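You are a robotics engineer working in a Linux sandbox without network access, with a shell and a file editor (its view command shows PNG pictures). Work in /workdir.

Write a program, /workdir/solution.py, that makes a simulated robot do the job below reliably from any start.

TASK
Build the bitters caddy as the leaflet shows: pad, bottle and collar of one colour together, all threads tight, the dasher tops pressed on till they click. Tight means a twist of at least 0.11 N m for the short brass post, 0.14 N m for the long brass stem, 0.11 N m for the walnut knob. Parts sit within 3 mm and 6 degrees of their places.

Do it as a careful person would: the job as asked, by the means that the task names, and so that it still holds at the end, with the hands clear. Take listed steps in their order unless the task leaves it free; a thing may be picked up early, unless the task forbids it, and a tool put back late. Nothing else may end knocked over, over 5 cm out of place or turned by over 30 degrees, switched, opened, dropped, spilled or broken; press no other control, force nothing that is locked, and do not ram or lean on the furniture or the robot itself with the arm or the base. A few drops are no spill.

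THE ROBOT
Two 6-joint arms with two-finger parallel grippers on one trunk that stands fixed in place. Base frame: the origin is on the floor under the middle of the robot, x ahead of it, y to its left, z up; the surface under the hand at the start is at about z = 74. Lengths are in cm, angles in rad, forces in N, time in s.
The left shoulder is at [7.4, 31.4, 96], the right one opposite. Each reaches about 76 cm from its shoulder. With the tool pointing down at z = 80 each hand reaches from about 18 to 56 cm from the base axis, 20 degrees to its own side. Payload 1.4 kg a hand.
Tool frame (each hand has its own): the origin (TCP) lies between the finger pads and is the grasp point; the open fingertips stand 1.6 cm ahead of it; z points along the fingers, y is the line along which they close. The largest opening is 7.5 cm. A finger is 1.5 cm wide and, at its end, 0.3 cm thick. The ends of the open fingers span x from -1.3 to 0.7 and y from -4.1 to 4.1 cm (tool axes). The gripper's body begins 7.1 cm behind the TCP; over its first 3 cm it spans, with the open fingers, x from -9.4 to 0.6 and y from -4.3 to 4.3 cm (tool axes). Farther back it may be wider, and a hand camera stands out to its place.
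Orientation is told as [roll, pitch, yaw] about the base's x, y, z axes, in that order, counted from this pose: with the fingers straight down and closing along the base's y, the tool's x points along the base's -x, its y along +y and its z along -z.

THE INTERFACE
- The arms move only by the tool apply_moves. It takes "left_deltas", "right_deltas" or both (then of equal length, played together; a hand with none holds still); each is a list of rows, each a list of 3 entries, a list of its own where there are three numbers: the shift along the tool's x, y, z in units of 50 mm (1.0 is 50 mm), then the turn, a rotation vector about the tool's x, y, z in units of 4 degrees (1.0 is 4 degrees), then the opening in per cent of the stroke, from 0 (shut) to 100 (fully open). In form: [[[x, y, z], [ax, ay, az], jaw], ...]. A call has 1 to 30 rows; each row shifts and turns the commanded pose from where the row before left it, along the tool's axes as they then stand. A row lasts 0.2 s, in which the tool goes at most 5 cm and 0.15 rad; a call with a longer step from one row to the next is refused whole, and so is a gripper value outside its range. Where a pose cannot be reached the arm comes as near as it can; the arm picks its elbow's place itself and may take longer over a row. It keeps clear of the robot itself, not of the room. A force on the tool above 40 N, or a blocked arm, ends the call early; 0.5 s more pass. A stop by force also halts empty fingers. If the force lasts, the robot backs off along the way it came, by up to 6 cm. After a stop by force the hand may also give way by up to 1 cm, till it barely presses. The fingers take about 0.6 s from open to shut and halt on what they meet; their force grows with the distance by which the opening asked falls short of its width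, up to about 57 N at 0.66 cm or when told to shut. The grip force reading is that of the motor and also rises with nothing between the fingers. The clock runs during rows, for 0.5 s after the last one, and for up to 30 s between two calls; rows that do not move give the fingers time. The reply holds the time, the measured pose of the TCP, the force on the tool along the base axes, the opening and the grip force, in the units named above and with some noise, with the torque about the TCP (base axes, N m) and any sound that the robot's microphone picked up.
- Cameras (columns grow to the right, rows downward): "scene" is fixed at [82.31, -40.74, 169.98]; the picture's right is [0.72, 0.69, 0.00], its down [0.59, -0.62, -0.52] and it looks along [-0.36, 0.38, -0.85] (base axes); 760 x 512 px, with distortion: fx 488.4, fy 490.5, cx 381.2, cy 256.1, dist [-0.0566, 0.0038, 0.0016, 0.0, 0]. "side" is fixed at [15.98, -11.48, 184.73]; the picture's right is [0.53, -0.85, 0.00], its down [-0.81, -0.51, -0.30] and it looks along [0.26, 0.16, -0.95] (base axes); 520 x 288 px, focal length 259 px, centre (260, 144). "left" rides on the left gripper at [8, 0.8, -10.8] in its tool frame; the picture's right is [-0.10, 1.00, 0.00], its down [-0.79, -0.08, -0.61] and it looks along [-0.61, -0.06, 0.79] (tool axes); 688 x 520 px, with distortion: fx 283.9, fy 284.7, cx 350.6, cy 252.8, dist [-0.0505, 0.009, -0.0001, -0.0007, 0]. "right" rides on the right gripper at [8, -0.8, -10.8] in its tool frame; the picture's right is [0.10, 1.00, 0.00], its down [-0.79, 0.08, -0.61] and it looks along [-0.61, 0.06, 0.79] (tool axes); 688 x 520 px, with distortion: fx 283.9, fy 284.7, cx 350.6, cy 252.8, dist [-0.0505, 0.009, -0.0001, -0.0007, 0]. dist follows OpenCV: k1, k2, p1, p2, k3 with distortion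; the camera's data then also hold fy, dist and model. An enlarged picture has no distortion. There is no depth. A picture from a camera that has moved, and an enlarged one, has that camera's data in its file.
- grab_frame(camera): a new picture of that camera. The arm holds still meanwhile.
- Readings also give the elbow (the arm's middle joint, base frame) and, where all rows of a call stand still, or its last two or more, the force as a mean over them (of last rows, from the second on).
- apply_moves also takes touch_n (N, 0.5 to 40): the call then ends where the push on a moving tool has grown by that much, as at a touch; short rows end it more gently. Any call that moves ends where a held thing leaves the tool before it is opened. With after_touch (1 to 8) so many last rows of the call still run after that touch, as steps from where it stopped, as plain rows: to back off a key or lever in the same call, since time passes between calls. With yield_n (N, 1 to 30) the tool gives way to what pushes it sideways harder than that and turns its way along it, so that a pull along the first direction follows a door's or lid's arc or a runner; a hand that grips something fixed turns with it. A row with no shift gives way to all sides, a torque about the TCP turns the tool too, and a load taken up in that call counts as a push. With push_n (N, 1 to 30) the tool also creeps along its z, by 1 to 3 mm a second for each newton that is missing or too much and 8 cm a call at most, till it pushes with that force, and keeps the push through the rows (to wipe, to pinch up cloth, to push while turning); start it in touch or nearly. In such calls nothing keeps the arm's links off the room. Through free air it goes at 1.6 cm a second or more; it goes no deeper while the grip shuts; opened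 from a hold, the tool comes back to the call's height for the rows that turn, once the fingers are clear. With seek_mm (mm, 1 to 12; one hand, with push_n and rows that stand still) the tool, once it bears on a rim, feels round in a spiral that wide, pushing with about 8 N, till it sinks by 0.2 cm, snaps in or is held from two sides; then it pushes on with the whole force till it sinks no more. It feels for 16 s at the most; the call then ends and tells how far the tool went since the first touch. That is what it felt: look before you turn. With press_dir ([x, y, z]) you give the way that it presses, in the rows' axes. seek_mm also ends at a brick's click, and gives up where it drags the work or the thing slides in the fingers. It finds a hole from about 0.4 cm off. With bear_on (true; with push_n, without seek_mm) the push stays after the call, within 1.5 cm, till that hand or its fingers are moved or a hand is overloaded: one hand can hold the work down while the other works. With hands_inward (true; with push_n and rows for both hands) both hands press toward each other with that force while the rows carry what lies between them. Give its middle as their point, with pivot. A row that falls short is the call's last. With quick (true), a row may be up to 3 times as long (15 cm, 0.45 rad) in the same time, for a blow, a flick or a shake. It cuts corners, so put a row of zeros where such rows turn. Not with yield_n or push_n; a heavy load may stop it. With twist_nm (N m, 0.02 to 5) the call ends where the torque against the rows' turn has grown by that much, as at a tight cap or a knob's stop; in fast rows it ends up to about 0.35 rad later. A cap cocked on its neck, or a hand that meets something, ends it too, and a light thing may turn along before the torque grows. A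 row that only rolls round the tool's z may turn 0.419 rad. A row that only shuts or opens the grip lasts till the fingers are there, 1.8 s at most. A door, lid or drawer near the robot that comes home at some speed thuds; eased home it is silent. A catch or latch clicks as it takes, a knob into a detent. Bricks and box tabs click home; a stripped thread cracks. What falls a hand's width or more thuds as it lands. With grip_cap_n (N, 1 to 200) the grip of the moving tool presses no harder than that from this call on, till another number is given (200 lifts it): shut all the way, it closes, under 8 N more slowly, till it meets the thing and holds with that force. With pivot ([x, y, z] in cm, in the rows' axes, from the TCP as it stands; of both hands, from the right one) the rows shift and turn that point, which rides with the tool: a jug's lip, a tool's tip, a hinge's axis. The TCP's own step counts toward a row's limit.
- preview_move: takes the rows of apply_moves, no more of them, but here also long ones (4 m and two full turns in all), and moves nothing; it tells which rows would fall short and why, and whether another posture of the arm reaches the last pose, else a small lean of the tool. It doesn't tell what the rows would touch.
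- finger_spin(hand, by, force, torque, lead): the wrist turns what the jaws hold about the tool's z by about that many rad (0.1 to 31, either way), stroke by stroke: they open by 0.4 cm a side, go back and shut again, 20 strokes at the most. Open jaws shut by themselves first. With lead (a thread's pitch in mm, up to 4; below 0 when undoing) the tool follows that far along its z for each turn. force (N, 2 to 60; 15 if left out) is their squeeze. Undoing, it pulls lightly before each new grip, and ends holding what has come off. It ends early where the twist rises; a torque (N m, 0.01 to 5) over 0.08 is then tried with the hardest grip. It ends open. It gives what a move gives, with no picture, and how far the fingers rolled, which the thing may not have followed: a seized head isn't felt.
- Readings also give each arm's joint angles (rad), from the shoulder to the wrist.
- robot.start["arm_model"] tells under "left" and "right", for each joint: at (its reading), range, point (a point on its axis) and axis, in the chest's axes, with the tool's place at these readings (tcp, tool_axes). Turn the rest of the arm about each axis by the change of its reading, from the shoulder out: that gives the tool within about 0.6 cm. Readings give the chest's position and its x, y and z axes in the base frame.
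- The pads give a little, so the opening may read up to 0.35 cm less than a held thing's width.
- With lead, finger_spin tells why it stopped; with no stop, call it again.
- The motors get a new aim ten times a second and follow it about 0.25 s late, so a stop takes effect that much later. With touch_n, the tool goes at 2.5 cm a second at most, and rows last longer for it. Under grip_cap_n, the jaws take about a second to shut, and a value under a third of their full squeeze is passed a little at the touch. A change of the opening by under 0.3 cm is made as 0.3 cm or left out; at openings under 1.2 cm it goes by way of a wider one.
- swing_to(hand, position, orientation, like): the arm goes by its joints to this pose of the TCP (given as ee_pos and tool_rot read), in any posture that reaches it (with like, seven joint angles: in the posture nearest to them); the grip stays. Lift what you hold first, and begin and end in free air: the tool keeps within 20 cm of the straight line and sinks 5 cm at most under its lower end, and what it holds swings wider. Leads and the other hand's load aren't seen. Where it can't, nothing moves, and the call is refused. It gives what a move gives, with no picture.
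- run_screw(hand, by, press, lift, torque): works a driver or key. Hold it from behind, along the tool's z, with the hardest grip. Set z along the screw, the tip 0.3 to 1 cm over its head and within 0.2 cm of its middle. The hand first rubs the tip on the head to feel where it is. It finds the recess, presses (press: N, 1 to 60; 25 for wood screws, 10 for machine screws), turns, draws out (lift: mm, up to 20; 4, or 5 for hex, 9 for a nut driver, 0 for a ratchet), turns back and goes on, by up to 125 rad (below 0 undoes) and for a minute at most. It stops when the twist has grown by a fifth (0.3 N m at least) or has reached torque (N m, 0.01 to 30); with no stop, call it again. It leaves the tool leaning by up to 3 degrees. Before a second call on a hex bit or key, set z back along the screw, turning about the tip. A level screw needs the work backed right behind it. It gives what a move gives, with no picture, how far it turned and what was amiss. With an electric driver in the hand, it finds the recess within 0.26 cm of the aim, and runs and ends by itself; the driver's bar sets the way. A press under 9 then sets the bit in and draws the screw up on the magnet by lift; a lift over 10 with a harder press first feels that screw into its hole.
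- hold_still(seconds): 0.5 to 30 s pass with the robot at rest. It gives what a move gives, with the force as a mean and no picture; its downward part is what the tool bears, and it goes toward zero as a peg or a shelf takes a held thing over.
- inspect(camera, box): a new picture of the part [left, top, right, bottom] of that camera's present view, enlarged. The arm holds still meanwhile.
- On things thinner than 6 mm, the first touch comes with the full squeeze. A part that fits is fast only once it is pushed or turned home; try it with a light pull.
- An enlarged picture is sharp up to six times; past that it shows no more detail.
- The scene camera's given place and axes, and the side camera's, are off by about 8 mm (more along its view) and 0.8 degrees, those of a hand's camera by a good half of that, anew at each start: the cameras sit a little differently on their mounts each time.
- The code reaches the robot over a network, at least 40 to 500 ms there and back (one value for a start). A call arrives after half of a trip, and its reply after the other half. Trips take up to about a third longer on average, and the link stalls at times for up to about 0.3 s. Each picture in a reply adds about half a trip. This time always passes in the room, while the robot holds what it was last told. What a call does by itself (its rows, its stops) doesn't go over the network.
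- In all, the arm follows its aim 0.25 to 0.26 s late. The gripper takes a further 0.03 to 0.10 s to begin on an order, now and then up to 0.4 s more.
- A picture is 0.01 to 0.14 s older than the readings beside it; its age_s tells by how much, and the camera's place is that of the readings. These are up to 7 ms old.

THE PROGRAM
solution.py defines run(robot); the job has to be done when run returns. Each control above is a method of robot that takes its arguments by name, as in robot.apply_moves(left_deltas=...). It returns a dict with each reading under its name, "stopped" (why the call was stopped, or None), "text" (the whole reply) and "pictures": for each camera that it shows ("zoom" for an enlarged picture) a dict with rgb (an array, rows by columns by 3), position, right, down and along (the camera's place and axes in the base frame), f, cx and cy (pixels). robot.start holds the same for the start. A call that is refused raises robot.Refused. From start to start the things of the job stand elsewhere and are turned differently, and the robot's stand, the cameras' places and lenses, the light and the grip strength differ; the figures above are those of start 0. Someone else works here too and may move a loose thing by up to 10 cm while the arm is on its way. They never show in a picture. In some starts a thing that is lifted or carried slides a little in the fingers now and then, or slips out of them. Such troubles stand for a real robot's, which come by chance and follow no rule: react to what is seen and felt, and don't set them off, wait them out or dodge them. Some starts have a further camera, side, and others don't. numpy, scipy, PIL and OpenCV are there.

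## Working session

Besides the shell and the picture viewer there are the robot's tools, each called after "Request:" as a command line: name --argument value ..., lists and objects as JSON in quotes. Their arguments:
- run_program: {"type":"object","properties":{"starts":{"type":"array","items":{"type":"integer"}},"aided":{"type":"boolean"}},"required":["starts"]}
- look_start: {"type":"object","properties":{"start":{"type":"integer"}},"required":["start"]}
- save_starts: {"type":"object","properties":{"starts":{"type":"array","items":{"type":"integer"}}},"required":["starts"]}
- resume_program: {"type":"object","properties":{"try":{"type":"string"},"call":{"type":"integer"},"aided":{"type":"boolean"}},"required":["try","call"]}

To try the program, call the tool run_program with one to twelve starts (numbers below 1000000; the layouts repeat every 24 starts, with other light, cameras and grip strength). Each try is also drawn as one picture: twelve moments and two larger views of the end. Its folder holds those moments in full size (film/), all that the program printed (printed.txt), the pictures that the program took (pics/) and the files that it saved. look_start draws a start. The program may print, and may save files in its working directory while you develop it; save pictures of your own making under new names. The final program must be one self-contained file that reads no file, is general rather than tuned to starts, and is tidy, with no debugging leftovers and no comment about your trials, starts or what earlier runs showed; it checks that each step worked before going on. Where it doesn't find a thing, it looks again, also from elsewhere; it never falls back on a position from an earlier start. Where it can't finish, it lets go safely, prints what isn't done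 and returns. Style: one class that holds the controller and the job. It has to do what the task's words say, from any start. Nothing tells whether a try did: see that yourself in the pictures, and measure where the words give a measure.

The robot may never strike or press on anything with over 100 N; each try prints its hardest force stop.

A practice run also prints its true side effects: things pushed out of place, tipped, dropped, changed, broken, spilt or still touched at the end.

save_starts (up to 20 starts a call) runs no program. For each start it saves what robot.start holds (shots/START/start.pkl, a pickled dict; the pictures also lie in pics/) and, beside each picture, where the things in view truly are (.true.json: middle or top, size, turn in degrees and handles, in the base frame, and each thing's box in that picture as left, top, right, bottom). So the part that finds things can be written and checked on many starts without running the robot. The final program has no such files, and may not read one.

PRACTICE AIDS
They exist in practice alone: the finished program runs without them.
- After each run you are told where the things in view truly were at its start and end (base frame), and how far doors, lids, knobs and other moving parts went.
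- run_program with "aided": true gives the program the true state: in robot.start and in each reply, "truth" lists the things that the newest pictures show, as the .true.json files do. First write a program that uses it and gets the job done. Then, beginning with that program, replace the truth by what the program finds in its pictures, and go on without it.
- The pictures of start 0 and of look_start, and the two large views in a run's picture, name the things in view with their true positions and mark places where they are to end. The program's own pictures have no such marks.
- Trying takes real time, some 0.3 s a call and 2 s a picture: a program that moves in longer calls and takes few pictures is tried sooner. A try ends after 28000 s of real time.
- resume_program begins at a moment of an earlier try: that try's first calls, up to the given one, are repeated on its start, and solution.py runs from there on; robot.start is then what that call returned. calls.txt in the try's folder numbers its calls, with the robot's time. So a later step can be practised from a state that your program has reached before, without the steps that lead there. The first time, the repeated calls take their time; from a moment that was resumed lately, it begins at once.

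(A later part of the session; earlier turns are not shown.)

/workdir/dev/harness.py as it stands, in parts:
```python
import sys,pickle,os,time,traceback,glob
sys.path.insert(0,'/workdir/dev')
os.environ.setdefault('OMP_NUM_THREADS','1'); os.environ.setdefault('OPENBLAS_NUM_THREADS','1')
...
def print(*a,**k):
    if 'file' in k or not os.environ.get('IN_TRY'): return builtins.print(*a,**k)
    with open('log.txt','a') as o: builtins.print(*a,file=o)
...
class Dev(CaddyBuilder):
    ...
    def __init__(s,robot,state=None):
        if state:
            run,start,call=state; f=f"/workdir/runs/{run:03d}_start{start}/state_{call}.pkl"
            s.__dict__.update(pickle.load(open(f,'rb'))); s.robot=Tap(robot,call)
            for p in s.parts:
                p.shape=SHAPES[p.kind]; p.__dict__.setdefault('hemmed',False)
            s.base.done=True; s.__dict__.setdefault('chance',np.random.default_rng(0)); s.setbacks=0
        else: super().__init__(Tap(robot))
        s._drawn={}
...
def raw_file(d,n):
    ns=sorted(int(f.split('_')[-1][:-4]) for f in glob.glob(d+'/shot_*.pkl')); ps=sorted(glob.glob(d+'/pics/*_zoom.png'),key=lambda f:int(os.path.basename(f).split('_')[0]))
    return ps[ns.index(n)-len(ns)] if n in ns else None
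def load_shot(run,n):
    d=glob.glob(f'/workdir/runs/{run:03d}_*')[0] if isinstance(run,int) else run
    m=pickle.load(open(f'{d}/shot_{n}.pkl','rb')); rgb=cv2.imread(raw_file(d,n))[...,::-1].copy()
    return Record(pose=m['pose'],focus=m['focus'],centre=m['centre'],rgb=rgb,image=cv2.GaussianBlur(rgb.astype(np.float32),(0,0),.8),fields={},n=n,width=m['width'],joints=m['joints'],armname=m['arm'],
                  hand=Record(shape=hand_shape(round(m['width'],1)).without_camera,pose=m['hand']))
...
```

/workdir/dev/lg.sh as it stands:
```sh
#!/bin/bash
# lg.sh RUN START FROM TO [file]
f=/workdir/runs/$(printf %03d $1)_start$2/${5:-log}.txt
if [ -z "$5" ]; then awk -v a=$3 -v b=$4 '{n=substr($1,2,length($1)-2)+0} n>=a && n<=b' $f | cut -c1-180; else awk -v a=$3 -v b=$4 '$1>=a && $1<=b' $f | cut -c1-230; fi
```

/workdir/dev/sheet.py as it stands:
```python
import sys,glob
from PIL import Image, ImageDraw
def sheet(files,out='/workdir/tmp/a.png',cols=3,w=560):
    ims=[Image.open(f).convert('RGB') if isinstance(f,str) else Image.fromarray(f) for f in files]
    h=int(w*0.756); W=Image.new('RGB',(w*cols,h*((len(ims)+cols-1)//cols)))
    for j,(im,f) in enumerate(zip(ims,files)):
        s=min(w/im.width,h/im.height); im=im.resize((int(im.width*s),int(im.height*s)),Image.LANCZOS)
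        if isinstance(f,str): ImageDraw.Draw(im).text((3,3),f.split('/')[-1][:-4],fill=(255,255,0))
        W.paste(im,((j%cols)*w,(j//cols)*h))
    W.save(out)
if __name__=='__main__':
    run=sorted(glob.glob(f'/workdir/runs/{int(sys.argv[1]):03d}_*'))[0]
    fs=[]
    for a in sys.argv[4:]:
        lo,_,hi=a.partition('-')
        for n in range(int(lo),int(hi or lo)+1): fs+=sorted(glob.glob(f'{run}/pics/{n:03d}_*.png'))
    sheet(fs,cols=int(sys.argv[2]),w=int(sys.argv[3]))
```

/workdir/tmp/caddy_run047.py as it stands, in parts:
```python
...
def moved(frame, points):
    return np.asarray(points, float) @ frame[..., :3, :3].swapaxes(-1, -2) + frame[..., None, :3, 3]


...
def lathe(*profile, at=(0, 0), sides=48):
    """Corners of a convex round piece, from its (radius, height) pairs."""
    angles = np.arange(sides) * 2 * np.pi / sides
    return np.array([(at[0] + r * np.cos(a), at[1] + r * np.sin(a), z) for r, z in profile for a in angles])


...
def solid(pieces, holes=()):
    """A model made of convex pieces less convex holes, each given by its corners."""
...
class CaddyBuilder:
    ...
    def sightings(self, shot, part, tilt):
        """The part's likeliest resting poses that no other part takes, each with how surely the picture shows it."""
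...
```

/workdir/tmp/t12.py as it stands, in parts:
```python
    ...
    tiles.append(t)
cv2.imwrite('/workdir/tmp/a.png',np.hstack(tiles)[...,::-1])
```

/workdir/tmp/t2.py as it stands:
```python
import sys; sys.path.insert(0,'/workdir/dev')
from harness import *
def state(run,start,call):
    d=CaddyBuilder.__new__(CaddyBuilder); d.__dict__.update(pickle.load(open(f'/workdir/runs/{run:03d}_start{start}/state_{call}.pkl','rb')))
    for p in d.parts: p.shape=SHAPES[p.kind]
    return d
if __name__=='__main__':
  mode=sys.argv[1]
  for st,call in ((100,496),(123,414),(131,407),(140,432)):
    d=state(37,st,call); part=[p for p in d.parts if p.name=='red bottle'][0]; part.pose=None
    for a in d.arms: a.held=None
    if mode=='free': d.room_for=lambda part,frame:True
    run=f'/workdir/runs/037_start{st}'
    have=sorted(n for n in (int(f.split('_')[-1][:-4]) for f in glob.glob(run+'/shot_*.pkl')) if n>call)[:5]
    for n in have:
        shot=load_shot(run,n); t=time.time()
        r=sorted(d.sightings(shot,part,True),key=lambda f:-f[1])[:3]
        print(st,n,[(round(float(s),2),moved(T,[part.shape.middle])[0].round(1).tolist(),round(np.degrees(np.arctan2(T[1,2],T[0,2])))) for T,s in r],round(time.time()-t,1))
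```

```bash
cd /workdir; for s in 196 197 198 199 200 201 202 203 204 205 206 207; do echo "== $s"; grep -h "SETBACK" runs/047_start$s/log.txt | cut -c1-120 | head -22; done; grep -h leant runs/047*/trace.txt | cut -c1-200
```

```text
== 196
[317] SETBACK TEST DROP red bottle lift 2.7 at [60.5 55.6 76.5]
[660] SETBACK TEST DROP red collar lift 2.8 at [52.1 37.2 77. ]
[786] SETBACK TEST DROP dasher lift 2.5 at [44.6 49.6 76.6]
[888] SETBACK TEST DROP dasher lift 3.6 at [44.5 40.  77.7]
== 197
[103] SETBACK TEST DROP brass post carry 0.15 at [ 58.6 -37.2  78.3]
[390] SETBACK TEST DROP plate carry 0.43 at [ 50.8 -13.4  85. ]
[696] SETBACK the fingers rest on something beside the dasher
[717] SETBACK the fingers rest on something beside the dasher
[736] SETBACK the fingers rest on something beside the dasher
[754] SETBACK TEST DROP dasher carry 0.62 at [31.9 -7.4 90.3]
[891] SETBACK TEST DROP dasher carry 0.25 at [45.  30.6 79.9]
== 198
[425] SETBACK TEST DROP plate carry 0.11 at [ 56.9 -24.9  78.9]
[482] SETBACK TEST DROP brass stem carry 0.23 at [ 60.6 -31.1  79.9]
[819] SETBACK TEST DROP dasher lift 3.4 at [ 34.8 -28.1  77.2]
[946] SETBACK TEST DROP dasher lift 2.5 at [45.  44.6 76.6]
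[1098] SETBACK the dasher isn't where it was
[1173] SETBACK the dasher isn't where it was
[1248] SETBACK the dasher isn't where it was
[1327] SETBACK the dasher isn't where it was
[1403] SETBACK the dasher isn't where it was
[1477] SETBACK the dasher isn't where it was
[1552] SETBACK the dasher isn't where it was
[1628] SETBACK the dasher isn't where it was
[1701] SETBACK the dasher isn't where it was
[1776] SETBACK the dasher isn't where it was
== 199
[311] SETBACK TEST DROP green bottle carry 0.75 at [37.7  8.6 79.9]
[677] SETBACK TEST DROP green collar lift 4.4 at [48.5 51.1 78.5]
[731] SETBACK the fingers rest on something beside the red collar
[751] SETBACK the fingers rest on something beside the red collar
[775] SETBACK TEST DROP red collar lift 4.0 at [47.2 31.5 77.2]
[797] SETBACK the fingers rest on something beside the red collar
[960] SETBACK TEST DROP dasher carry 0.45 at [47.6 30.8 83.2]
== 200
[104] SETBACK stopped in row 8 (right hand): the held thing left the tool; the commanded pose is now the measured one
[397] SETBACK TEST DROP orange bottle lift 2.9 at [58.9 37.  77. ]
[642] SETBACK the fingers missed the green collar
[649] SETBACK the green collar isn't where it was
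[670] SETBACK TEST DROP green collar lift 4.0 at [59.1 47.7 78. ]
[767] SETBACK TEST DROP orange collar carry 0.42 at [48.4 22.8 85.2]
[861] SETBACK TEST DROP dasher carry 0.26 at [45.1 34.  80.7]
== 201
[300] SETBACK TEST DROP blue bottle lift 3.5 at [59.8 41.2 77.3]
[421] SETBACK TEST DROP orange bottle carry 0.18 at [58.7 34.7 82.5]
[626] SETBACK the blue collar isn't where it was
[814] SETBACK TEST DROP dasher carry 0.38 at [ 39.  -19.6  83.3]
[1088] SETBACK the dasher isn't where it was
[1262] SETBACK TEST DROP knob carry 0.13 at [ 46.3 -41.3  79.2]
== 202
[246] SETBACK TEST DROP blue bottle carry 0.24 at [59.4 44.8 84.3]
[574] SETBACK TEST DROP blue collar lift 2.6 at [53.1 39.  76.8]
[737] SETBACK TEST DROP dasher carry 0.54 at [ 44.7 -14.6  83.3]
[870] SETBACK TEST DROP dasher lift 2.8 at [45.5 45.1 77.3]
== 203
[545] SETBACK TEST DROP blue collar lift 3.7 at [51.9 38.2 77.4]
[628] SETBACK TEST DROP red collar carry 0.58 at [43.2  7.7 88.5]
[681] SETBACK TEST DROP orange collar carry 0.78 at [28.   3.6 92.5]
[923] SETBACK the orange collar isn't to be found
[1163] SETBACK the orange collar isn't to be found
[1403] SETBACK the orange collar isn't to be found
[1644] SETBACK the orange collar isn't to be found
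[1884] SETBACK the orange collar isn't to be found
[2124] SETBACK the orange collar isn't to be found
[2365] SETBACK the orange collar isn't to be found
[2605] SETBACK the orange collar isn't to be found
[2845] SETBACK the orange collar isn't to be found
== 204
[291] SETBACK TEST DROP blue bottle carry 0.62 at [46.4 15.6 85.9]
[391] SETBACK TEST DROP green bottle carry 0.48 at [55.5 11.5 79.3]
[408] SETBACK stopped in row 8 (left hand): the held thing left the tool; the commanded pose is now the measured one
[751] SETBACK TEST DROP blue collar carry 0.75 at [37.2  9.6 88.2]
[952] SETBACK TEST DROP dasher carry 0.67 at [ 45.9 -13.6  86.3]
[1059] SETBACK the dasher doesn't go on
== 205
[265] SETBACK stopped in row 9 (left hand): the held thing left the tool; the commanded pose is now the measured one
[320] SETBACK TEST DROP red bottle lift 3.3 at [60.4 51.4 77.1]
[495] SETBACK TEST DROP brass stem carry 0.51 at [ 53.3 -14.9  84.6]
[675] SETBACK the fingers missed the green collar
[803] SETBACK TEST DROP dasher carry 0.44 at [ 41.3 -13.6  85.2]
[932] SETBACK TEST DROP dasher carry 0.30 at [46.4 39.8 80.7]
[1082] SETBACK the dasher isn't where it was
== 206
[18] SETBACK the arm can't go that way
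[239] SETBACK TEST DROP blue bottle lift 2.5 at [60.5 45.2 76.3]
[336] SETBACK TEST DROP red bottle carry 0.65 at [47.5 15.5 84.1]
[685] SETBACK TEST DROP green collar lift 2.2 at [52.3 51.2 76.8]
[742] SETBACK TEST DROP red collar carry 0.79 at [37.4  8.3 88. ]
== 207
[105] SETBACK TEST DROP brass post carry 0.29 at [ 54.7 -29.   78.7]
[352] SETBACK stopped in row 10 (left hand): the held thing left the tool; the commanded pose is now the measured one
[406] SETBACK TEST DROP plate carry 0.27 at [ 55.1 -21.3  80.3]
[588] SETBACK TEST DROP blue collar lift 4.5 at [51.9 38.5 78.4]
[804] SETBACK TEST DROP dasher carry 0.35 at [32.4 33.4 81.3]
[901] SETBACK the dasher doesn't go on
[993] SETBACK the dasher isn't where it was
[1081] SETBACK the fingers rest on something beside the dasher
[1100] SETBACK the fingers rest on something beside the dasher
[1120] SETBACK the fingers rest on something beside the dasher
[1127] SETBACK the dasher isn't where it was
[1198] SETBACK the dasher isn't where it was
[1271] SETBACK the dasher isn't where it was
[1345] SETBACK the dasher isn't where it was
[1418] SETBACK the dasher isn't where it was
[1489] SETBACK the dasher isn't where it was
```

```bash
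cd /workdir; dev/lg.sh 47 198 805 1180 | grep -v "head pan\|recognise .* None" | grep -v "PROBE\|caddy True" | cut -c1-150 | head -90; echo; dev/lg.sh 47 207 790 1205 | grep -v "head pan\|recognise .* None" | grep -v "PROBE\|caddy True" | cut -c1-150 | head -100
```

```text
[807]     saw dasher True 0.77 [-0.59  0.52 -0.19  0.01  0.47 -0.54]
[807]   hold [ 34.9 -28.2  75.8] tilt 0 q [-0.02  0.57  2.07  0.51  1.55  0.55]
[810]     saw dasher True 0.85 [ 0.    0.06  0.04 -0.11  0.22 -1.73]
[819] SETBACK TEST DROP dasher lift 3.4 at [ 34.8 -28.1  77.2]
[819] ===== before regain t=1994 cpu=100
[821] install dasher
[863] ===== prepared t=2069 cpu=114
[863] [[-0.03 -0.34  0.99  0.2   0.38 -0.49  0.21 -0.14  0.05 -0.28 -0.06 -0.05 -0.01  0.01 -0.04]
[863] views [10, 7] rms [0.34 0.56 0.79 0.14 0.12 0.18] max [0.63 0.93 1.65 0.31 0.27 0.37] base [ 32.106   0.079  74.048   0.34    0.551 -45.743]
[889]   recognise knob [ 46.4 -38.8  73.9  -0.3   0.1   1.7]
[889]   recognise dasher [46.7 49.6 73.9 -0.1  0.2  0. ]
[889]   recognise dasher [45.2 44.9 73.8 -0.1  0.2  0. ]
[889] ===== surveyed t=2104 cpu=132
[890]   hold [46.8 49.6 76. ] tilt 0 q [-0.48  1.1   1.03  1.    1.56  0.31]
[893]     saw dasher True 0.94 [-0.1  -0.31  0.3   0.59  0.8   0.94]
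[893]     saw dasher True 0.99 [-0.15 -0.3   0.36  1.08  0.57  0.39]
[893]   hold [46.7 49.3 76.3] tilt 1 q [-0.47  1.09  1.03  1.02  1.58  0.34]
[899]     saw dasher True 0.86 [-0.04 -0.01  0.07 -0.03  0.04  1.23]
[910]     held 1.12 [-0.03  0.01 -0.05  0.03  0.32  0.  ] grasp [   0.1    0.     2.    68.4 -166.1   -0.1]
[910]     saw green bottle True 1.23 [-0.   -0.    0.   -0.    0.03 -0.  ]
[913]     saw green bottle True 1.24 [-0.   -0.01  0.   -0.05 -0.01 -0.  ]
[925] heard: snap
[925]   press 19 True [0.2, 0.2, 13.8]
[929] ===== dasher done t=2226 cpu=135
[929] install dasher
[930]   hold [45.1 44.6 76.2] tilt 1 q [-0.4   0.94  1.33  0.86  1.59  0.41]
[934]     saw dasher True 0.92 [-0.    0.01  0.01 -0.36  0.25  2.11]
[934]   hold [45.1 44.6 76.2] tilt 1 q [-0.4   0.95  1.32  0.87  1.58  0.44]
[937]     saw dasher True 0.87 [-0.07  0.02  0.06 -0.11 -0.06  1.88]
[946] SETBACK TEST DROP dasher lift 2.5 at [45.  44.6 76.6]
[946] ===== before regain t=2260 cpu=136
[948] install dasher
[951]   recognise dasher [45.2 44.8 73.9 -0.1  0.3 -0.7]
[952]   hold [45.2 44.8 75.9] tilt 0 q [-0.35  0.97  1.29  0.87  1.56 -0.1 ]
[955]     saw dasher True 0.9 [-0.17 -0.13  0.36  0.52  0.55 -0.52]
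[955]   hold [45.1 44.6 76.3] tilt 1 q [-0.35  0.96  1.3   0.88  1.58 -0.1 ]
[958]     saw dasher True 0.98 [-0.06 -0.04  0.07  0.18  0.04  0.57]
[968]     held 1.01 [-0.06  0.01 -0.04 -0.03  0.28 -0.  ] grasp [   0.1    0.     2.    23.4 -178.1    0.1]
[968]     saw red bottle True 1.15 [-0.04 -0.04 -0.   -0.   -0.    0.  ]
[971]     saw red bottle True 1.16 [ 0.01 -0.    0.    0.02  0.03 -0.  ]
[986] heard: snap
[986]   press 19 True [-2.3, 2.2, 14.0]
[990] ===== dasher done t=2370 cpu=139
[990] install dasher
[1032] ===== prepared t=2442 cpu=153
[1032] [[-0.03 -0.34  0.99  0.2   0.38 -0.49  0.21 -0.14  0.05 -0.28 -0.06 -0.05 -0.01  0.01 -0.04]
[1032] views [10, 7] rms [0.34 0.56 0.79 0.14 0.12 0.18] max [0.63 0.93 1.65 0.31 0.27 0.37] base [ 32.055  -0.07   74.06   -0.509   0.223 -45.769]
[1057]   recognise knob [ 46.3 -38.9  73.9  -0.3   0.1   0.8]
[1057] ===== surveyed t=2475 cpu=161
[1075]   recognise dasher [ 63.7  29.4  76.1  -6.5 123.5   3.5]
[1077]     saw dasher False 0.41 [0. 0. 0. 0. 0. 0.]
[1079]   recognise dasher [ 64.2  29.1  76.1 -17.7 122.7   9.5]
[1081]     saw dasher False 0.3 [0. 0. 0. 0. 0. 0.]
[1083]   recognise dasher [ 40.3  51.4  76.1 -83.9  99.6  44.8]
[1085]     saw dasher False 0.41 [0. 0. 0. 0. 0. 0.]
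[1094]   recognise dasher [ 37.7 -28.4  74.    0.2  -0.1   1.3]
[1095]   hold [ 37.7 -28.4  76. ] tilt 0 q [ 0.1   0.64  1.93  0.57  1.54 -0.43]
[1098]     saw dasher False 0.36 [0. 0. 0. 0. 0. 0.]
[1098] SETBACK the dasher isn't where it was
[1098] ===== before regain t=2914 cpu=519
[1099] install dasher
[1140] ===== prepared t=2985 cpu=530
[1140] [[-0.03 -0.34  0.99  0.2   0.38 -0.49  0.21 -0.14  0.05 -0.28 -0.06 -0.05 -0.01  0.01 -0.04]
[1140] views [10, 7] rms [0.34 0.56 0.79 0.14 0.12 0.18] max [0.63 0.93 1.65 0.31 0.27 0.37] base [ 32.055  -0.07   74.06   -0.509   0.223 -45.769]
[1166]   recognise knob [ 46.5 -38.9  73.9  -0.3   0.1   1. ]
[1166] ===== surveyed t=3021 cpu=538
[1169]   recognise dasher [ 37.5 -28.3  74.3   0.1  -0.1  -0.2]
[1170]   hold [ 37.5 -28.3  76.3] tilt 0 q [ 0.1   0.62  1.93  0.58  1.54 -0.4 ]
[1173]     saw dasher False 0.4 [0. 0. 0. 0. 0. 0.]
[1173] SETBACK the dasher isn't where it was
[1173] ===== before regain t=3070 cpu=566
[1174] install dasher

[792]     saw dasher True 0.84 [ 0.11 -0.22  0.25  0.35  1.27 -0.17]
[792]   hold [25.9 40.4 75.6] tilt 1 q [-0.51  0.42  2.34  0.38  1.58  0.22]
[795]     saw dasher True 0.79 [-0.12  0.    0.12  0.34  0.55  1.44]
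[804] SETBACK TEST DROP dasher carry 0.35 at [32.4 33.4 81.3]
[804] ===== before regain t=1783 cpu=83
[806] install dasher
[848] ===== prepared t=1855 cpu=97
[848] [[-0.21 -0.15  0.53  0.37  0.27  2.7  -0.45  0.08 -0.02 -0.11  0.54 -0.01 -0.02 -0.01 -0.01]
[848] views [10, 7] rms [0.38 0.65 1.11 0.21 0.15 0.22] max [0.81 1.43 2.78 0.39 0.35 0.53] base [ 31.601   0.867  73.989   0.554  -0.079 136.775]
[873]   recognise knob [ 45.9 -38.9  74.   -0.4   0.2   0.7]
[873]   recognise dasher [44.5 39.2 74.1  0.2  0.2 -0.4]
[873] ===== surveyed t=1884 cpu=112
[874]   hold [44.5 39.2 76.1] tilt 0 q [-0.25  0.89  1.44  0.81  1.57  0.21]
[877]     saw dasher True 0.78 [ 0.08 -0.35  0.06  0.37  0.66 -1.33]
[877]   hold [44.6 38.8 76.2] tilt 1 q [-0.24  0.9   1.42  0.83  1.58  0.2 ]
[880]     saw dasher True 0.88 [-0.07 -0.03  0.13  0.13  0.12 -0.15]
[889]     held 0.92 [-0.04 -0.02  0.02 -0.    0.44 -0.  ] grasp [  -0.    -0.     2.    46.2 -173.6   -0.2]
[889]     saw red bottle True 1.24 [-0.   -0.01 -0.   -0.05  0.01  0.  ]
[892]     saw red bottle True 1.29 [ 0.03 -0.02 -0.    0.   -0.01  0.  ]
[901] SETBACK the dasher doesn't go on
[901] ===== before regain t=1964 cpu=115
[902] install dasher
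[906]     held 0.91 [-0.01 -0.    0.01 -0.04 -0.05 -0.  ] grasp [  -0.    -0.     2.    46.2 -173.6   -0.1]
[906]     saw red bottle True 1.22 [-0.01 -0.   -0.   -0.04  0.01  0.  ]
[909]     saw red bottle True 1.21 [ 0.02 -0.01 -0.    0.01 -0.03  0.  ]
[918] heard: snap
[918]   press 27 True [1.5, -1.4, 20.4]
[922] ===== dasher done t=2008 cpu=117
[922] install dasher
[964] ===== prepared t=2077 cpu=131
[964] [[-0.21 -0.15  0.53  0.37  0.27  2.7  -0.45  0.08 -0.02 -0.11  0.54 -0.01 -0.02 -0.01 -0.01]
[964] views [10, 7] rms [0.38 0.65 1.11 0.21 0.15 0.22] max [0.81 1.43 2.78 0.39 0.35 0.53] base [ 31.443   1.006  73.992   0.409  -0.273 136.498]
[989]   recognise knob [ 46.  -38.9  73.9  -0.3   0.1   1.7]
[989]   recognise dasher [37.1 36.1 74.1  0.1 -0.1  0.5]
[989] ===== surveyed t=2106 cpu=139
[990]   hold [37.2 36.2 76.2] tilt 0 q [-0.23  0.64  1.9   0.58  1.57  0.26]
[993]     saw dasher False 0.35 [0. 0. 0. 0. 0. 0.]
[993] SETBACK the dasher isn't where it was
[993] ===== before regain t=2122 cpu=139
[994] install dasher
[1035] ===== prepared t=2190 cpu=152
[1035] [[-0.21 -0.15  0.53  0.37  0.27  2.7  -0.45  0.08 -0.02 -0.11  0.54 -0.01 -0.02 -0.01 -0.01]
[1035] views [10, 7] rms [0.38 0.65 1.11 0.21 0.15 0.22] max [0.81 1.43 2.78 0.39 0.35 0.53] base [ 31.443   1.006  73.992   0.409  -0.273 136.498]
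[1060]   recognise knob [ 45.9 -38.9  74.   -0.4   0.2   0.8]
[1060] ===== surveyed t=2219 cpu=161
[1064]   recognise dasher [ 36.9  35.6  75.6 -43.7 117.7  23.3]
[1066]     saw dasher True 0.81 [ 0.18 -0.18 -0.2  -0.11  0.15 -0.73]
[1067]   hold [37.8 36.  76.1] tilt 4 q [-0.25  0.7   1.81  0.68  1.54  0.4 ]
[1070]     saw dasher True 0.78 [-0.2  -0.17  0.19  0.23 -0.16  0.58]
[1070]   hold [37.6 35.8 76.3] tilt 4 q [-0.25  0.69  1.83  0.68  1.54  0.41]
[1073]     saw dasher True 0.77 [ 0.06  0.02 -0.04  0.11 -0.02 -0.15]
[1081] SETBACK the fingers rest on something beside the dasher
[1081] ===== before regain t=2332 cpu=219
[1082] install dasher
[1083]   hold [37.6 35.8 76.3] tilt 4 q [-0.24  0.69  1.82  0.68  1.54  0.41]
[1087]     saw dasher True 0.71 [-0.06 -0.01  0.09  0.19 -0.2   0.36]
[1087]   hold [37.6 35.8 76.4] tilt 3 q [-0.24  0.68  1.83  0.67  1.54  0.42]
[1090]     saw dasher True 0.71 [ 0.06  0.01 -0.21  0.23 -0.18 -2.42]
[1100] SETBACK the fingers rest on something beside the dasher
[1100] ===== before regain t=2380 cpu=220
[1101] install dasher
[1102]   hold [37.9 35.4 76. ] tilt 26 q [-0.03  0.89  1.55  0.96  1.93  0.36]
[1106]     saw dasher True 0.68 [-0.09  0.19  0.25 -0.15  0.22  1.43]
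[1106]   hold [37.8 35.6 76.3] tilt 26 q [-0.04  0.89  1.54  0.98  1.92  0.38]
[1110]     saw dasher True 0.74 [-0.04  0.04  0.03 -0.01 -0.03 -0.04]
[1120] SETBACK the fingers rest on something beside the dasher
[1120] ===== before regain t=2433 cpu=221
[1122] install dasher
[1123]   hold [37.1 36.4 76.3] tilt 25 q [-0.47  0.59  2.11  0.32  1.14  0.47]
[1127]     saw dasher False 0.57 [0. 0. 0. 0. 0. 0.]
[1127] SETBACK the dasher isn't where it was
[1127] ===== before regain t=2449 cpu=221
[1128] install dasher
[1169] ===== prepared t=2521 cpu=235
[1169] [[-0.21 -0.15  0.53  0.37  0.27  2.7  -0.45  0.08 -0.02 -0.11  0.54 -0.01 -0.02 -0.01 -0.01]
[1169] views [10, 7] rms [0.38 0.65 1.11 0.21 0.15 0.22] max [0.81 1.43 2.78 0.39 0.35 0.53] base [ 31.443   1.006  73.992   0.409  -0.273 136.498]
[1194]   recognise knob [ 46.  -38.9  74.   -0.4   0.2  -0. ]
[1194]   recognise dasher [36.4 37.9 73.9  0.  -0.   0.3]
[1194] ===== surveyed t=2552 cpu=244
[1195]   hold [36.3 38.  75.9] tilt 5 q [-0.17  0.54  2.07  0.46  1.49 -1.  ]
[1198]     saw dasher False 0.33 [0. 0. 0. 0. 0. 0.]
[1198] SETBACK the dasher isn't where it was
[1198] ===== before regain t=2569 cpu=244
[1199] install dasher
```

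```bash
cd /workdir; cat dev/show.py; python3 - <<'E'
import sys; sys.path.insert(0,'/workdir/dev')
from harness import *
tiles=[]
for R,ns in (('047_start198',(1094,1098,1173)),('047_start207',(993,1070,1073,1110,1127,1198))):
    for n in ns:
        f=raw_file('/workdir/runs/'+R,n); im=cv2.resize(cv2.imread(f),(620,468)); cv2.putText(im,f'{R[-3:]} {n}',(5,20),0,.6,(0,255,255),2); tiles.append(im)
cv2.imwrite('/workdir/tmp/a.png',np.vstack([np.hstack(tiles[i:i+3]) for i in (0,3,6)]))
E
```

```text
import sys,glob,os
from sheet import sheet
from harness import raw_file
run=sorted(glob.glob(f'/workdir/runs/{int(sys.argv[1].split(":")[0]):03d}_start'+(sys.argv[1].split(':')[1] if ':' in sys.argv[1] else '*')))[0]
fs=[]
for a in sys.argv[4:]:
    raw=a.endswith('r'); lo,_,hi=a.rstrip('r').partition('-')
    for n in range(int(lo),int(hi or lo)+1):
        f=f'{run}/fit_{n:04d}.jpg'
        fs+=[f] if os.path.exists(f) and not raw else [x for x in [raw_file(run,n)] if x]
names=[os.path.basename(f) for f in fs]; print(names)
sheet(fs,cols=int(sys.argv[2]),w=int(sys.argv[3]))
```

View /workdir/tmp/a.png

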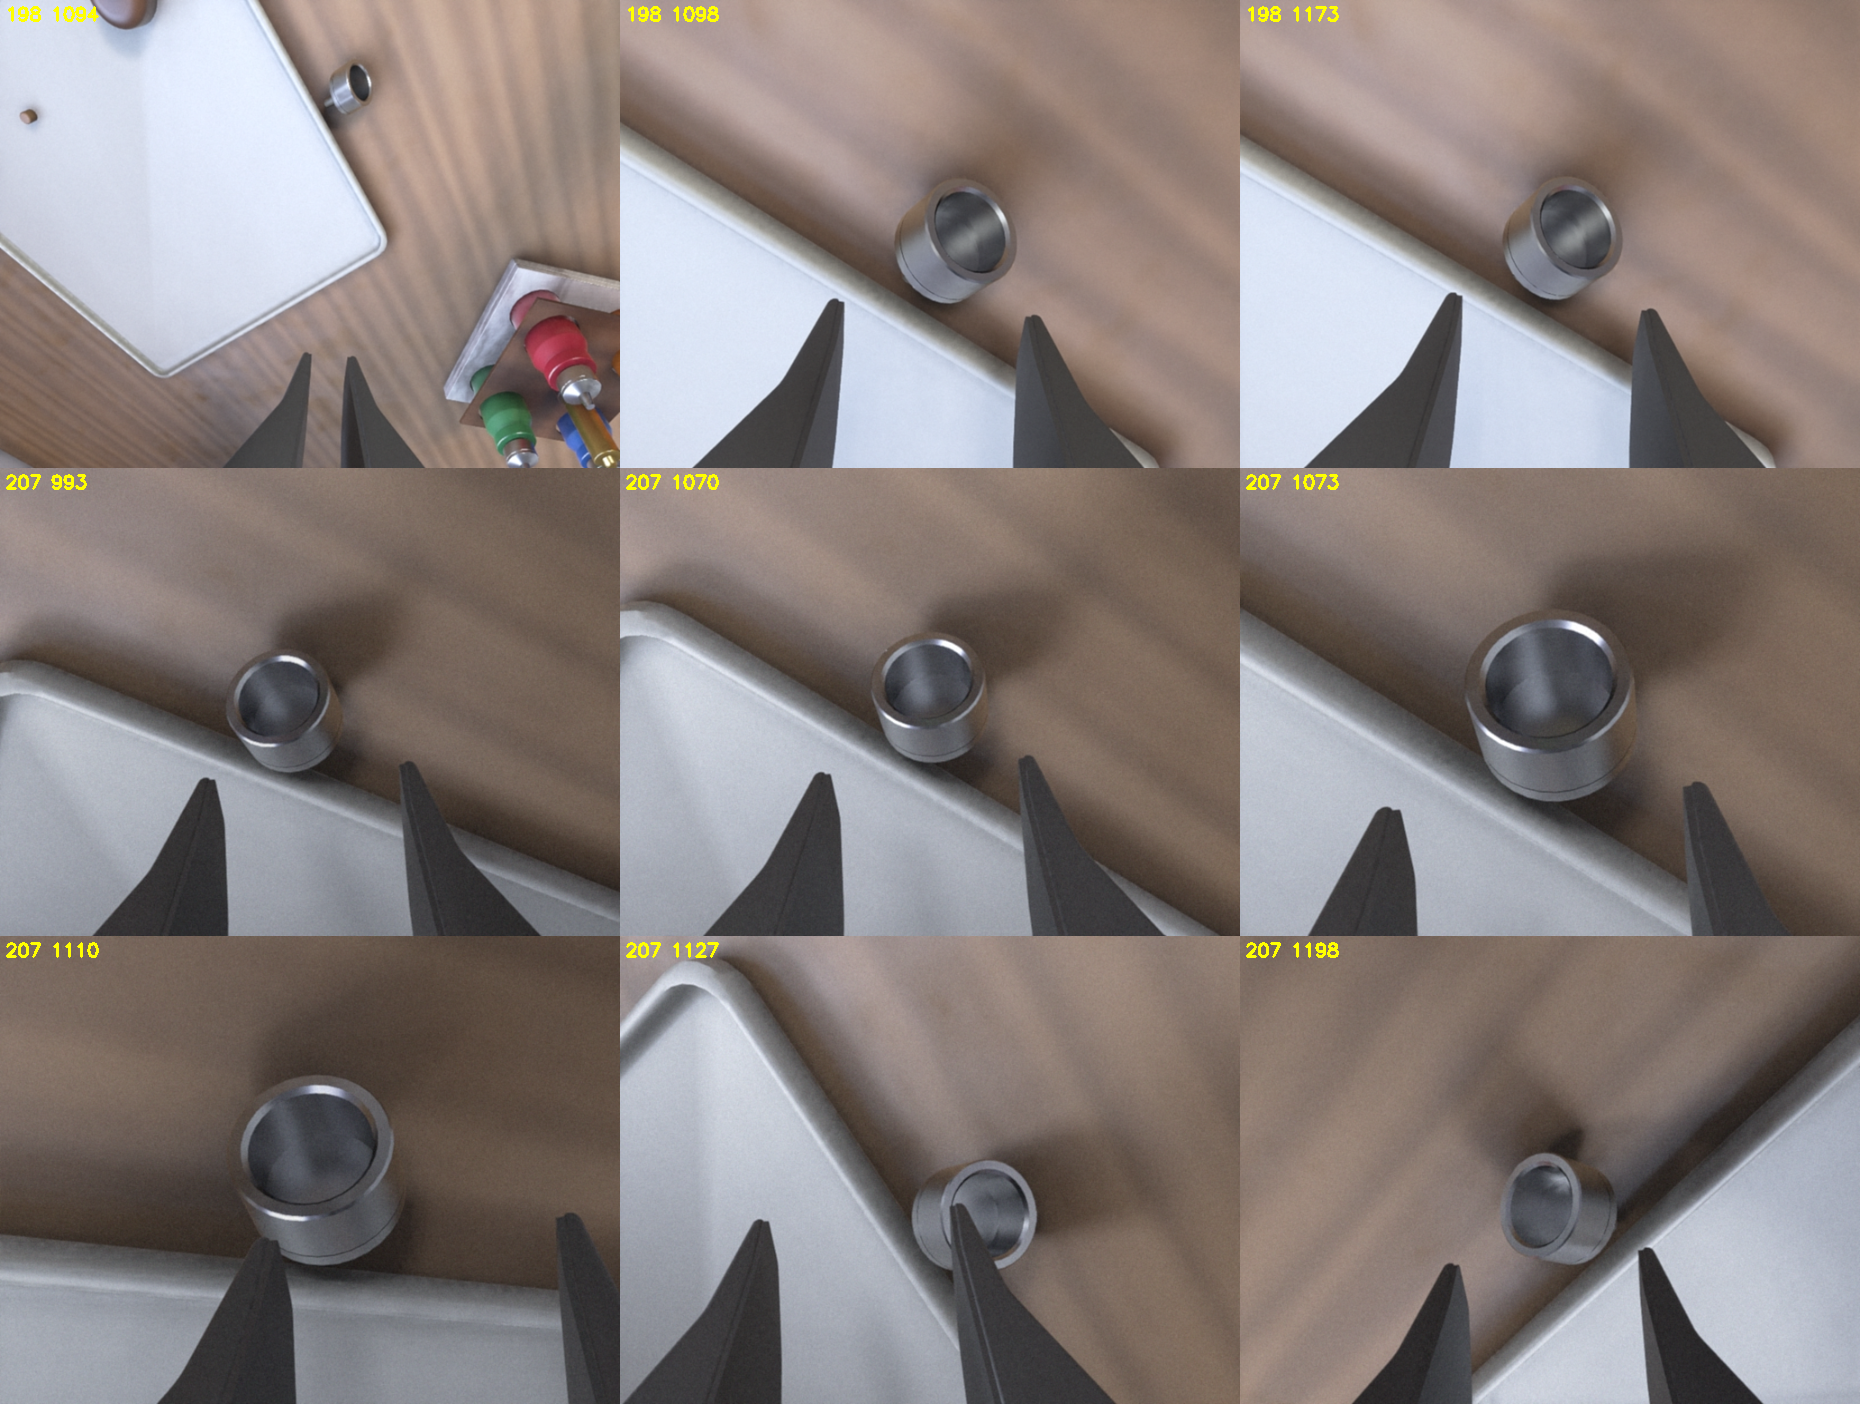

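```bash
cd /workdir; cat > tmp/t20.py <<'E'
import sys,re; sys.path.insert(0,'/workdir/tmp')
from t2 import *
from multiprocessing import Pool
P=[lathe((1.25, 0), (1.25, 1.18)), lathe((1.25, 1.18), (1.25, 1.49), (0.4, 1.9)),lathe((0.4, 1.9), (0.25, 3))]
M={'old':solid(P),'bore':solid(P,[lathe((0.93,0),(0.93,1.18))])}
def job(a):
    st,call,n,m=a
    d=state(47,st,call); part=[p for p in d.parts if p.kind=='dasher' and not p.done][0]; part.pose=None; part.shape=M[m]
    shot=load_shot(f'/workdir/runs/047_start{st}',n); out=[]; t=time.time()
    for tilt in (0,np.pi/2,2.16):
        r=sorted(d.sightings(shot,part,tilt),key=lambda f:-f[1])
        out.append((round(float(r[0][1]),2),moved(r[0][0],[part.shape.middle])[0].round(1).tolist()) if r else None)
    return f'{st} {n} {m} {out} {time.time()-t:.0f}s'
jobs=[(198,1098,n,m) for n in (1075,1079,1083,1094,1098,1169,1173) for m in M]+[(207,993,n,m) for n in (993,1064,1066,1070,1073,1110,1127,1198) for m in M]
with Pool(12) as p: print('\n'.join(p.map(job,jobs)))
E
nproc; time python3 tmp/t20.py
```

```text
2
198 1075 old [(0.49, [41.3, 29.6, 75.6]), (0.58, [65.3, 30.1, 75.6]), (0.94, [64.9, 29.6, 75.3])] 180s
198 1075 bore [(0.49, [41.2, 29.6, 75.7]), (0.3, [53.9, 40.3, 75.6]), (0.78, [64.9, 29.6, 75.3])] 155s
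198 1079 old [(0.46, [41.8, 29.9, 75.8]), (0.5, [65.5, 30.0, 75.6]), (0.73, [65.4, 29.5, 75.3])] 153s
198 1079 bore [(0.43, [41.8, 29.9, 75.8]), (0.58, [39.8, 30.4, 75.5]), (0.6, [65.4, 29.5, 75.3])] 135s
198 1083 old [(0.5, [40.7, 29.7, 75.7]), (0.54, [40.5, 53.2, 75.5]), (0.72, [40.5, 52.6, 75.3])] 178s
198 1083 bore [(0.48, [40.8, 29.7, 75.7]), (0.45, [40.9, 53.1, 75.5]), (0.65, [41.3, 53.4, 75.4])] 155s
198 1094 old [(0.85, [37.7, -28.4, 75.5]), (0.53, [41.8, -18.5, 75.5]), (0.7, [38.1, -28.4, 74.8])] 172s
198 1094 bore [(0.84, [37.7, -28.4, 75.5]), (0.5, [37.6, -27.8, 75.4]), (0.68, [38.2, -28.4, 74.8])] 141s
198 1098 old [(0.48, [37.1, -28.3, 76.1]), (0.37, [37.7, -27.4, 75.6]), (0.84, [37.9, -28.1, 74.7])] 120s
198 1098 bore [(0.27, [41.0, -30.3, 75.8]), (0.34, [37.4, -27.8, 75.3]), (0.78, [37.9, -28.1, 74.8])] 107s
198 1169 old [(0.87, [37.4, -28.3, 75.8]), (0.59, [37.9, -27.6, 75.5]), (0.71, [38.0, -28.2, 75.3])] 191s
198 1169 bore [(0.87, [37.4, -28.3, 75.8]), (0.48, [40.9, -18.4, 75.6]), (0.71, [38.0, -28.3, 75.3])] 164s
198 1173 old [(0.48, [37.1, -28.4, 76.1]), (0.38, [37.7, -27.6, 75.7]), (0.81, [37.9, -28.2, 74.8])] 121s
198 1173 bore [(0.46, [37.1, -28.4, 76.1]), (0.35, [37.5, -28.1, 75.2]), (0.82, [37.9, -28.2, 74.8])] 107s
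207 993 old [(0.38, [37.1, 35.5, 75.9]), (0.46, [38.1, 35.4, 75.4]), (0.75, [37.9, 36.0, 74.8])] 121s
207 993 bore [(0.35, [37.4, 35.8, 75.7]), (0.38, [37.8, 35.5, 75.4]), (0.73, [37.9, 36.0, 74.8])] 109s
207 1064 old [(0.66, [37.4, 36.0, 75.8]), (0.58, [41.2, 29.5, 75.5]), (0.76, [37.8, 36.4, 74.8])] 171s
207 1064 bore [(0.65, [37.4, 36.0, 75.8]), (0.58, [41.2, 29.5, 75.5]), (0.74, [37.8, 36.4, 74.8])] 154s
207 1066 old [(0.74, [37.5, 36.0, 75.6]), (0.6, [40.5, 29.6, 75.5]), (0.8, [37.9, 36.2, 74.8])] 176s
207 1066 bore [(0.76, [37.5, 36.0, 75.6]), (0.55, [38.0, 34.6, 75.3]), (0.82, [37.9, 36.3, 74.9])] 158s
207 1070 old [(0.38, [37.1, 35.7, 75.5]), (0.35, [38.6, 36.2, 75.5]), (0.73, [37.8, 36.0, 74.8])] 126s
207 1070 bore [(0.44, [37.3, 35.6, 75.3]), (0.37, [37.3, 35.5, 75.3]), (0.75, [37.8, 36.0, 74.8])] 114s
207 1073 old [(0.38, [37.3, 35.5, 75.5]), (0.34, [38.7, 35.2, 75.1]), (0.74, [37.8, 36.0, 74.8])] 128s
207 1073 bore [(0.36, [37.4, 35.6, 75.9]), (0.29, [37.2, 35.5, 75.6]), (0.48, [37.6, 36.0, 75.5])] 116s
207 1110 old [(0.34, [37.1, 35.8, 75.6]), (0.3, [38.1, 35.9, 75.1]), (0.75, [37.8, 36.3, 74.9])] 103s
207 1110 bore [(0.35, [37.1, 35.8, 75.6]), (0.29, [38.1, 36.9, 75.2]), (0.59, [37.8, 36.3, 74.9])] 98s
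207 1127 old [(0.3, [40.2, 30.0, 75.7]), (0.42, [37.8, 37.6, 75.7]), (0.68, [37.7, 37.3, 74.7])] 88s
207 1127 bore [(0.33, [40.1, 30.0, 75.8]), (0.38, [36.9, 37.7, 75.1]), (0.7, [37.7, 37.3, 74.7])] 79s
207 1198 old [(0.46, [36.8, 37.9, 76.0]), (0.42, [37.3, 37.3, 75.6]), (0.75, [37.6, 37.4, 74.7])] 52s
207 1198 bore [(0.45, [36.8, 37.9, 76.0]), (0.4, [36.9, 37.8, 75.7]), (0.66, [37.6, 37.4, 74.7])] 45s
real	5m44.564s
user	11m5.133s
sys	0m9.393s
```

```bash
cd /workdir; ls; ls src dev tmp | head -150; wc -l src/*.py
```

```text
dev
pics
runs
shots
solution.py
src
start0
tmp
dev:
__pycache__
build.py
caddy.py
downs.py
ed.py
final.py
harness.py
lg.sh
lib.py
pics.py
sheet.py
show.py
stats.py
sum.py
vis.py

src:
10_geometry.py
20_models.py
30_arm.py
40_sight.py
50_setup.py
55_finding.py
60_handling.py
70_job.py

tmp:
a.png
a1.png
a2.png
a3.png
an1.py
an2.py
b.png
base1.py
caddy_run046.py
caddy_run047.py
cal.pkl
cal1.py
cal2.py
cal3.py
det.py
det0.pkl
det1.pkl
driver.py
dropper.py
e.py
final.py
final_chk.py
final_try.py
final_v1.py
fing.pkl
fing.py
fing2.py
fing3.py
fing4.py
fitdev.py
hy.py
o1.txt
o2.txt
prof.pkl
prof.py
prof2.py
prof3.py
q.py
scenes0.png
scenes1.png
scenes2.png
src_before_fixA
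src_before_fixB
src_before_fixC
stiff.py
t.py
t1.py
t10.py
t11.py
t12.py
t13.py
t14.py
t15.py
t16.py
t17.py
t18.py
t19.py
t2.py
t20.py
t3.py
t4.py
t5.py
t6.py
t7.py
t8.py
t9.py
v.py
  189 src/10_geometry.py
   73 src/20_models.py
  237 src/30_arm.py
  262 src/40_sight.py
   69 src/50_setup.py
  113 src/55_finding.py
  315 src/60_handling.py
  103 src/70_job.py
 1361 total
```

```bash
cd /workdir; cat src/55_finding.py
```

```text
    # ---- Finding the parts ----

    def likely_places(self, shot, part, tilt):
        """The poses at which the part might rest in the picture with this tilt, likeliest first."""
        shape = part.shape
        turns = np.arange(32) * np.pi / 16 if tilt else np.arange(15 if part.kind == "plate" else 1) * np.pi / 30
        rests = spin(Z, turns) @ resting(shape, tilt)
        tinted = cv2.blur(self.tinted(shot, part.colour), (41, 41))
        # A part that lies and has no colour is told from a tray's rim by having edges all ways.
        cornered = cv2.cornerMinEigenVal(shot.image.mean(2), 31).clip(0) ** 0.5 if tilt and not part.colour else None
        shifts, rows = grid(*[np.arange(-14, 14) / 4] * 2, [0]), [np.zeros((0, 5))]
        for tile in grid(np.arange(21, 70, 7), np.arange(-63, 71, 7), [TRAY - 0.25]):
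            pixels = project(shot, tile + shifts + moved(rests[0], [shape.middle]))
            kept = sample(tinted, pixels)[:, 0] > 0.05
            if kept.any():
                scores = np.array([self.scan(shot, shape, at, shifts[kept], 0.25, [shot.hand])
                                   for at in pose(tile) @ rests])
                weights = 1 if cornered is None else sample(cornered, pixels[kept])[:, 0]
                rows.append(np.c_[scores.max(0) * weights, scores.argmax(0), tile + shifts[kept]])
        rows = np.vstack(rows)
        for best in itertools.islice(peaks(rows[:, 0], rows[:, 2:], 1.5), 30):
            yield pose(rows[best, 2:]) @ rests[int(rows[best, 1])]

    def room_for(self, part, frame):
        """Whether the part can be at this pose, given that it may have pushed much smaller ones aside."""
        others = [other for other in self.known(part) if other.on or other.shape.radius > 0.5 * part.shape.radius]
        return self.clearance(part.shape, frame[None], others, 0)[0] > -0.2

    def sightings(self, shot, part, tilt):
        """The part's likeliest resting poses that no other part takes, each with how surely the picture shows it."""
        def shown(frame):
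            return self.room_for(part, frame) * in_view(shot, moved(frame, part.shape.cloud), covers).mean()

        covers, turns = [shot.hand, *self.known(part)], np.r_[NUDGES, NUDGES + np.pi] if part.colour else HEADINGS
        places = (frame for frame in self.likely_places(shot, part, tilt) if shown(frame) > 0.6)
        for frame in itertools.islice(places, 5):
            frame, sure = self.compare(shot, part, frame, 1.3, AT_REST, turns)
            if part.kind == "plate" and 0.25 < sure < 0.85:  # one side may rest on a tray's rim or another part
                propped = surest(self.compare(shot, part, frame @ pose(4 * norm(slope) * Z, slope), 1.3, PROPPED)
                                 for slope in grid(*[[0, 0.14, -0.14]] * 2, [0]))
                frame, sure = propped if propped[1] > sure + 0.15 else (frame, sure)
            yield frame, sure * min(1, shown(frame) / 0.9)

    def recognise(self, shots, part, least, fallen):
        """Gives a missing part the pose that the pictures show best, if they show it well enough."""
        best = None, least
        for tilt, shot in itertools.product([0] + FALLEN.get(part.kind, []) * fallen, shots):
            if best[1] < 0.95:
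                best = surest([best, *self.sightings(shot, part, tilt)])
        part.pose = best[0]

    def overview(self, at, turn):
        """A list with a wide picture of the table round a place, or an empty one if no hand can take it."""
        arm = self.left if at[1] > WORK[1] else self.right
        self.park(self.other(arm))
        point = np.r_[at, TRAY + 1]
        if not self.view(arm, point, 36, turn, 0, TRAY + 14):
            return []
        return [self.look(arm, point + grid([-9, 9], [-9, 9], [0]), 4)]

    def survey(self):
        """Looks the table over, and knows the loose parts anew by the pictures, the most telling kinds first."""
        shots = [shot for at in LOOKOUTS for shot in self.overview(at, 0)]
        loose = [part for part in self.parts if not part.on]
        for part in loose:
            self.lose(part)
        for part in sorted(loose, key=lambda part: list(KINDS).index(part.kind)):
            self.recognise(shots, part, 0.7, part.colour == "brass")

    def search(self, part, turn, least, fallen):
        """Looks for a part outward from where it was last seen, and for what it has pushed aside."""
        places = sorted([*LOOKOUTS, (50, 3), (28, -12), (28, 14)], key=lambda at: norm(at - part.last_seen))
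        around = part.last_seen + [(0, 0), (0, 9), (0, -9), (8, 0), (-8, 0)]
        for at in [*around.clip([27, -55], [60, 60]), *places]:
            shots = self.overview(at, turn)
            self.recognise(shots, part, least, fallen)
            if part.pose is not None and lies(part.pose) and not part.colour:  # clutter may look like it from one side
                others = self.overview(part.pose[:2, 3], -turn)
                if not any(self.sight(shot, part, 1.3, AT_REST, 0.65) for shot in others):
                    part.pose = None
            if part.pose is not None:
                for other in self.known(part):
                    if not (other.on or self.room_for(other, other.pose)):
                        self.lose(other)
                        self.recognise(shots, other, 0.7, bool(other.colour))
                return

    def find(self, part):
        """Searches from ever more sides, and in between sorts out anew which of the loose parts is which."""
        for turn, least, fallen in ((0, 0.85, bool(part.colour)), (0.7, 0.7, True), (-0.7, 0.6, True)):
            if part.pose is None:
                self.search(part, turn, least, fallen)
            if part.pose is None:
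                self.survey()
        if part.pose is None:
            raise RuntimeError(f"the {part.name} isn't to be found")

    def find_caddy(self, arm):
        """Looks for what is built so far from further off, in case it has been pushed or turned."""
        for turn in (0, 0.8, -0.8):
            point = self.base.pose[:3, 3] + 4 * Z
            if self.view(arm, point, 38, turn, 0, TABLE + 22):
                shot = self.look(arm, point + grid([-8, 8], [-8, 8], [0]), 10)
                if self.sight_caddy(shot, 11, sorted(np.arange(-7, 8) * 0.1, key=abs)):
                    return
        raise RuntimeError("the caddy isn't to be found")

    @staticmethod
    def lose(part):
        if part.pose is not None:
            part.last_seen = part.pose[:2, 3]
        part.pose, part.on, part.done, part.hemmed = None, False, False, False
```

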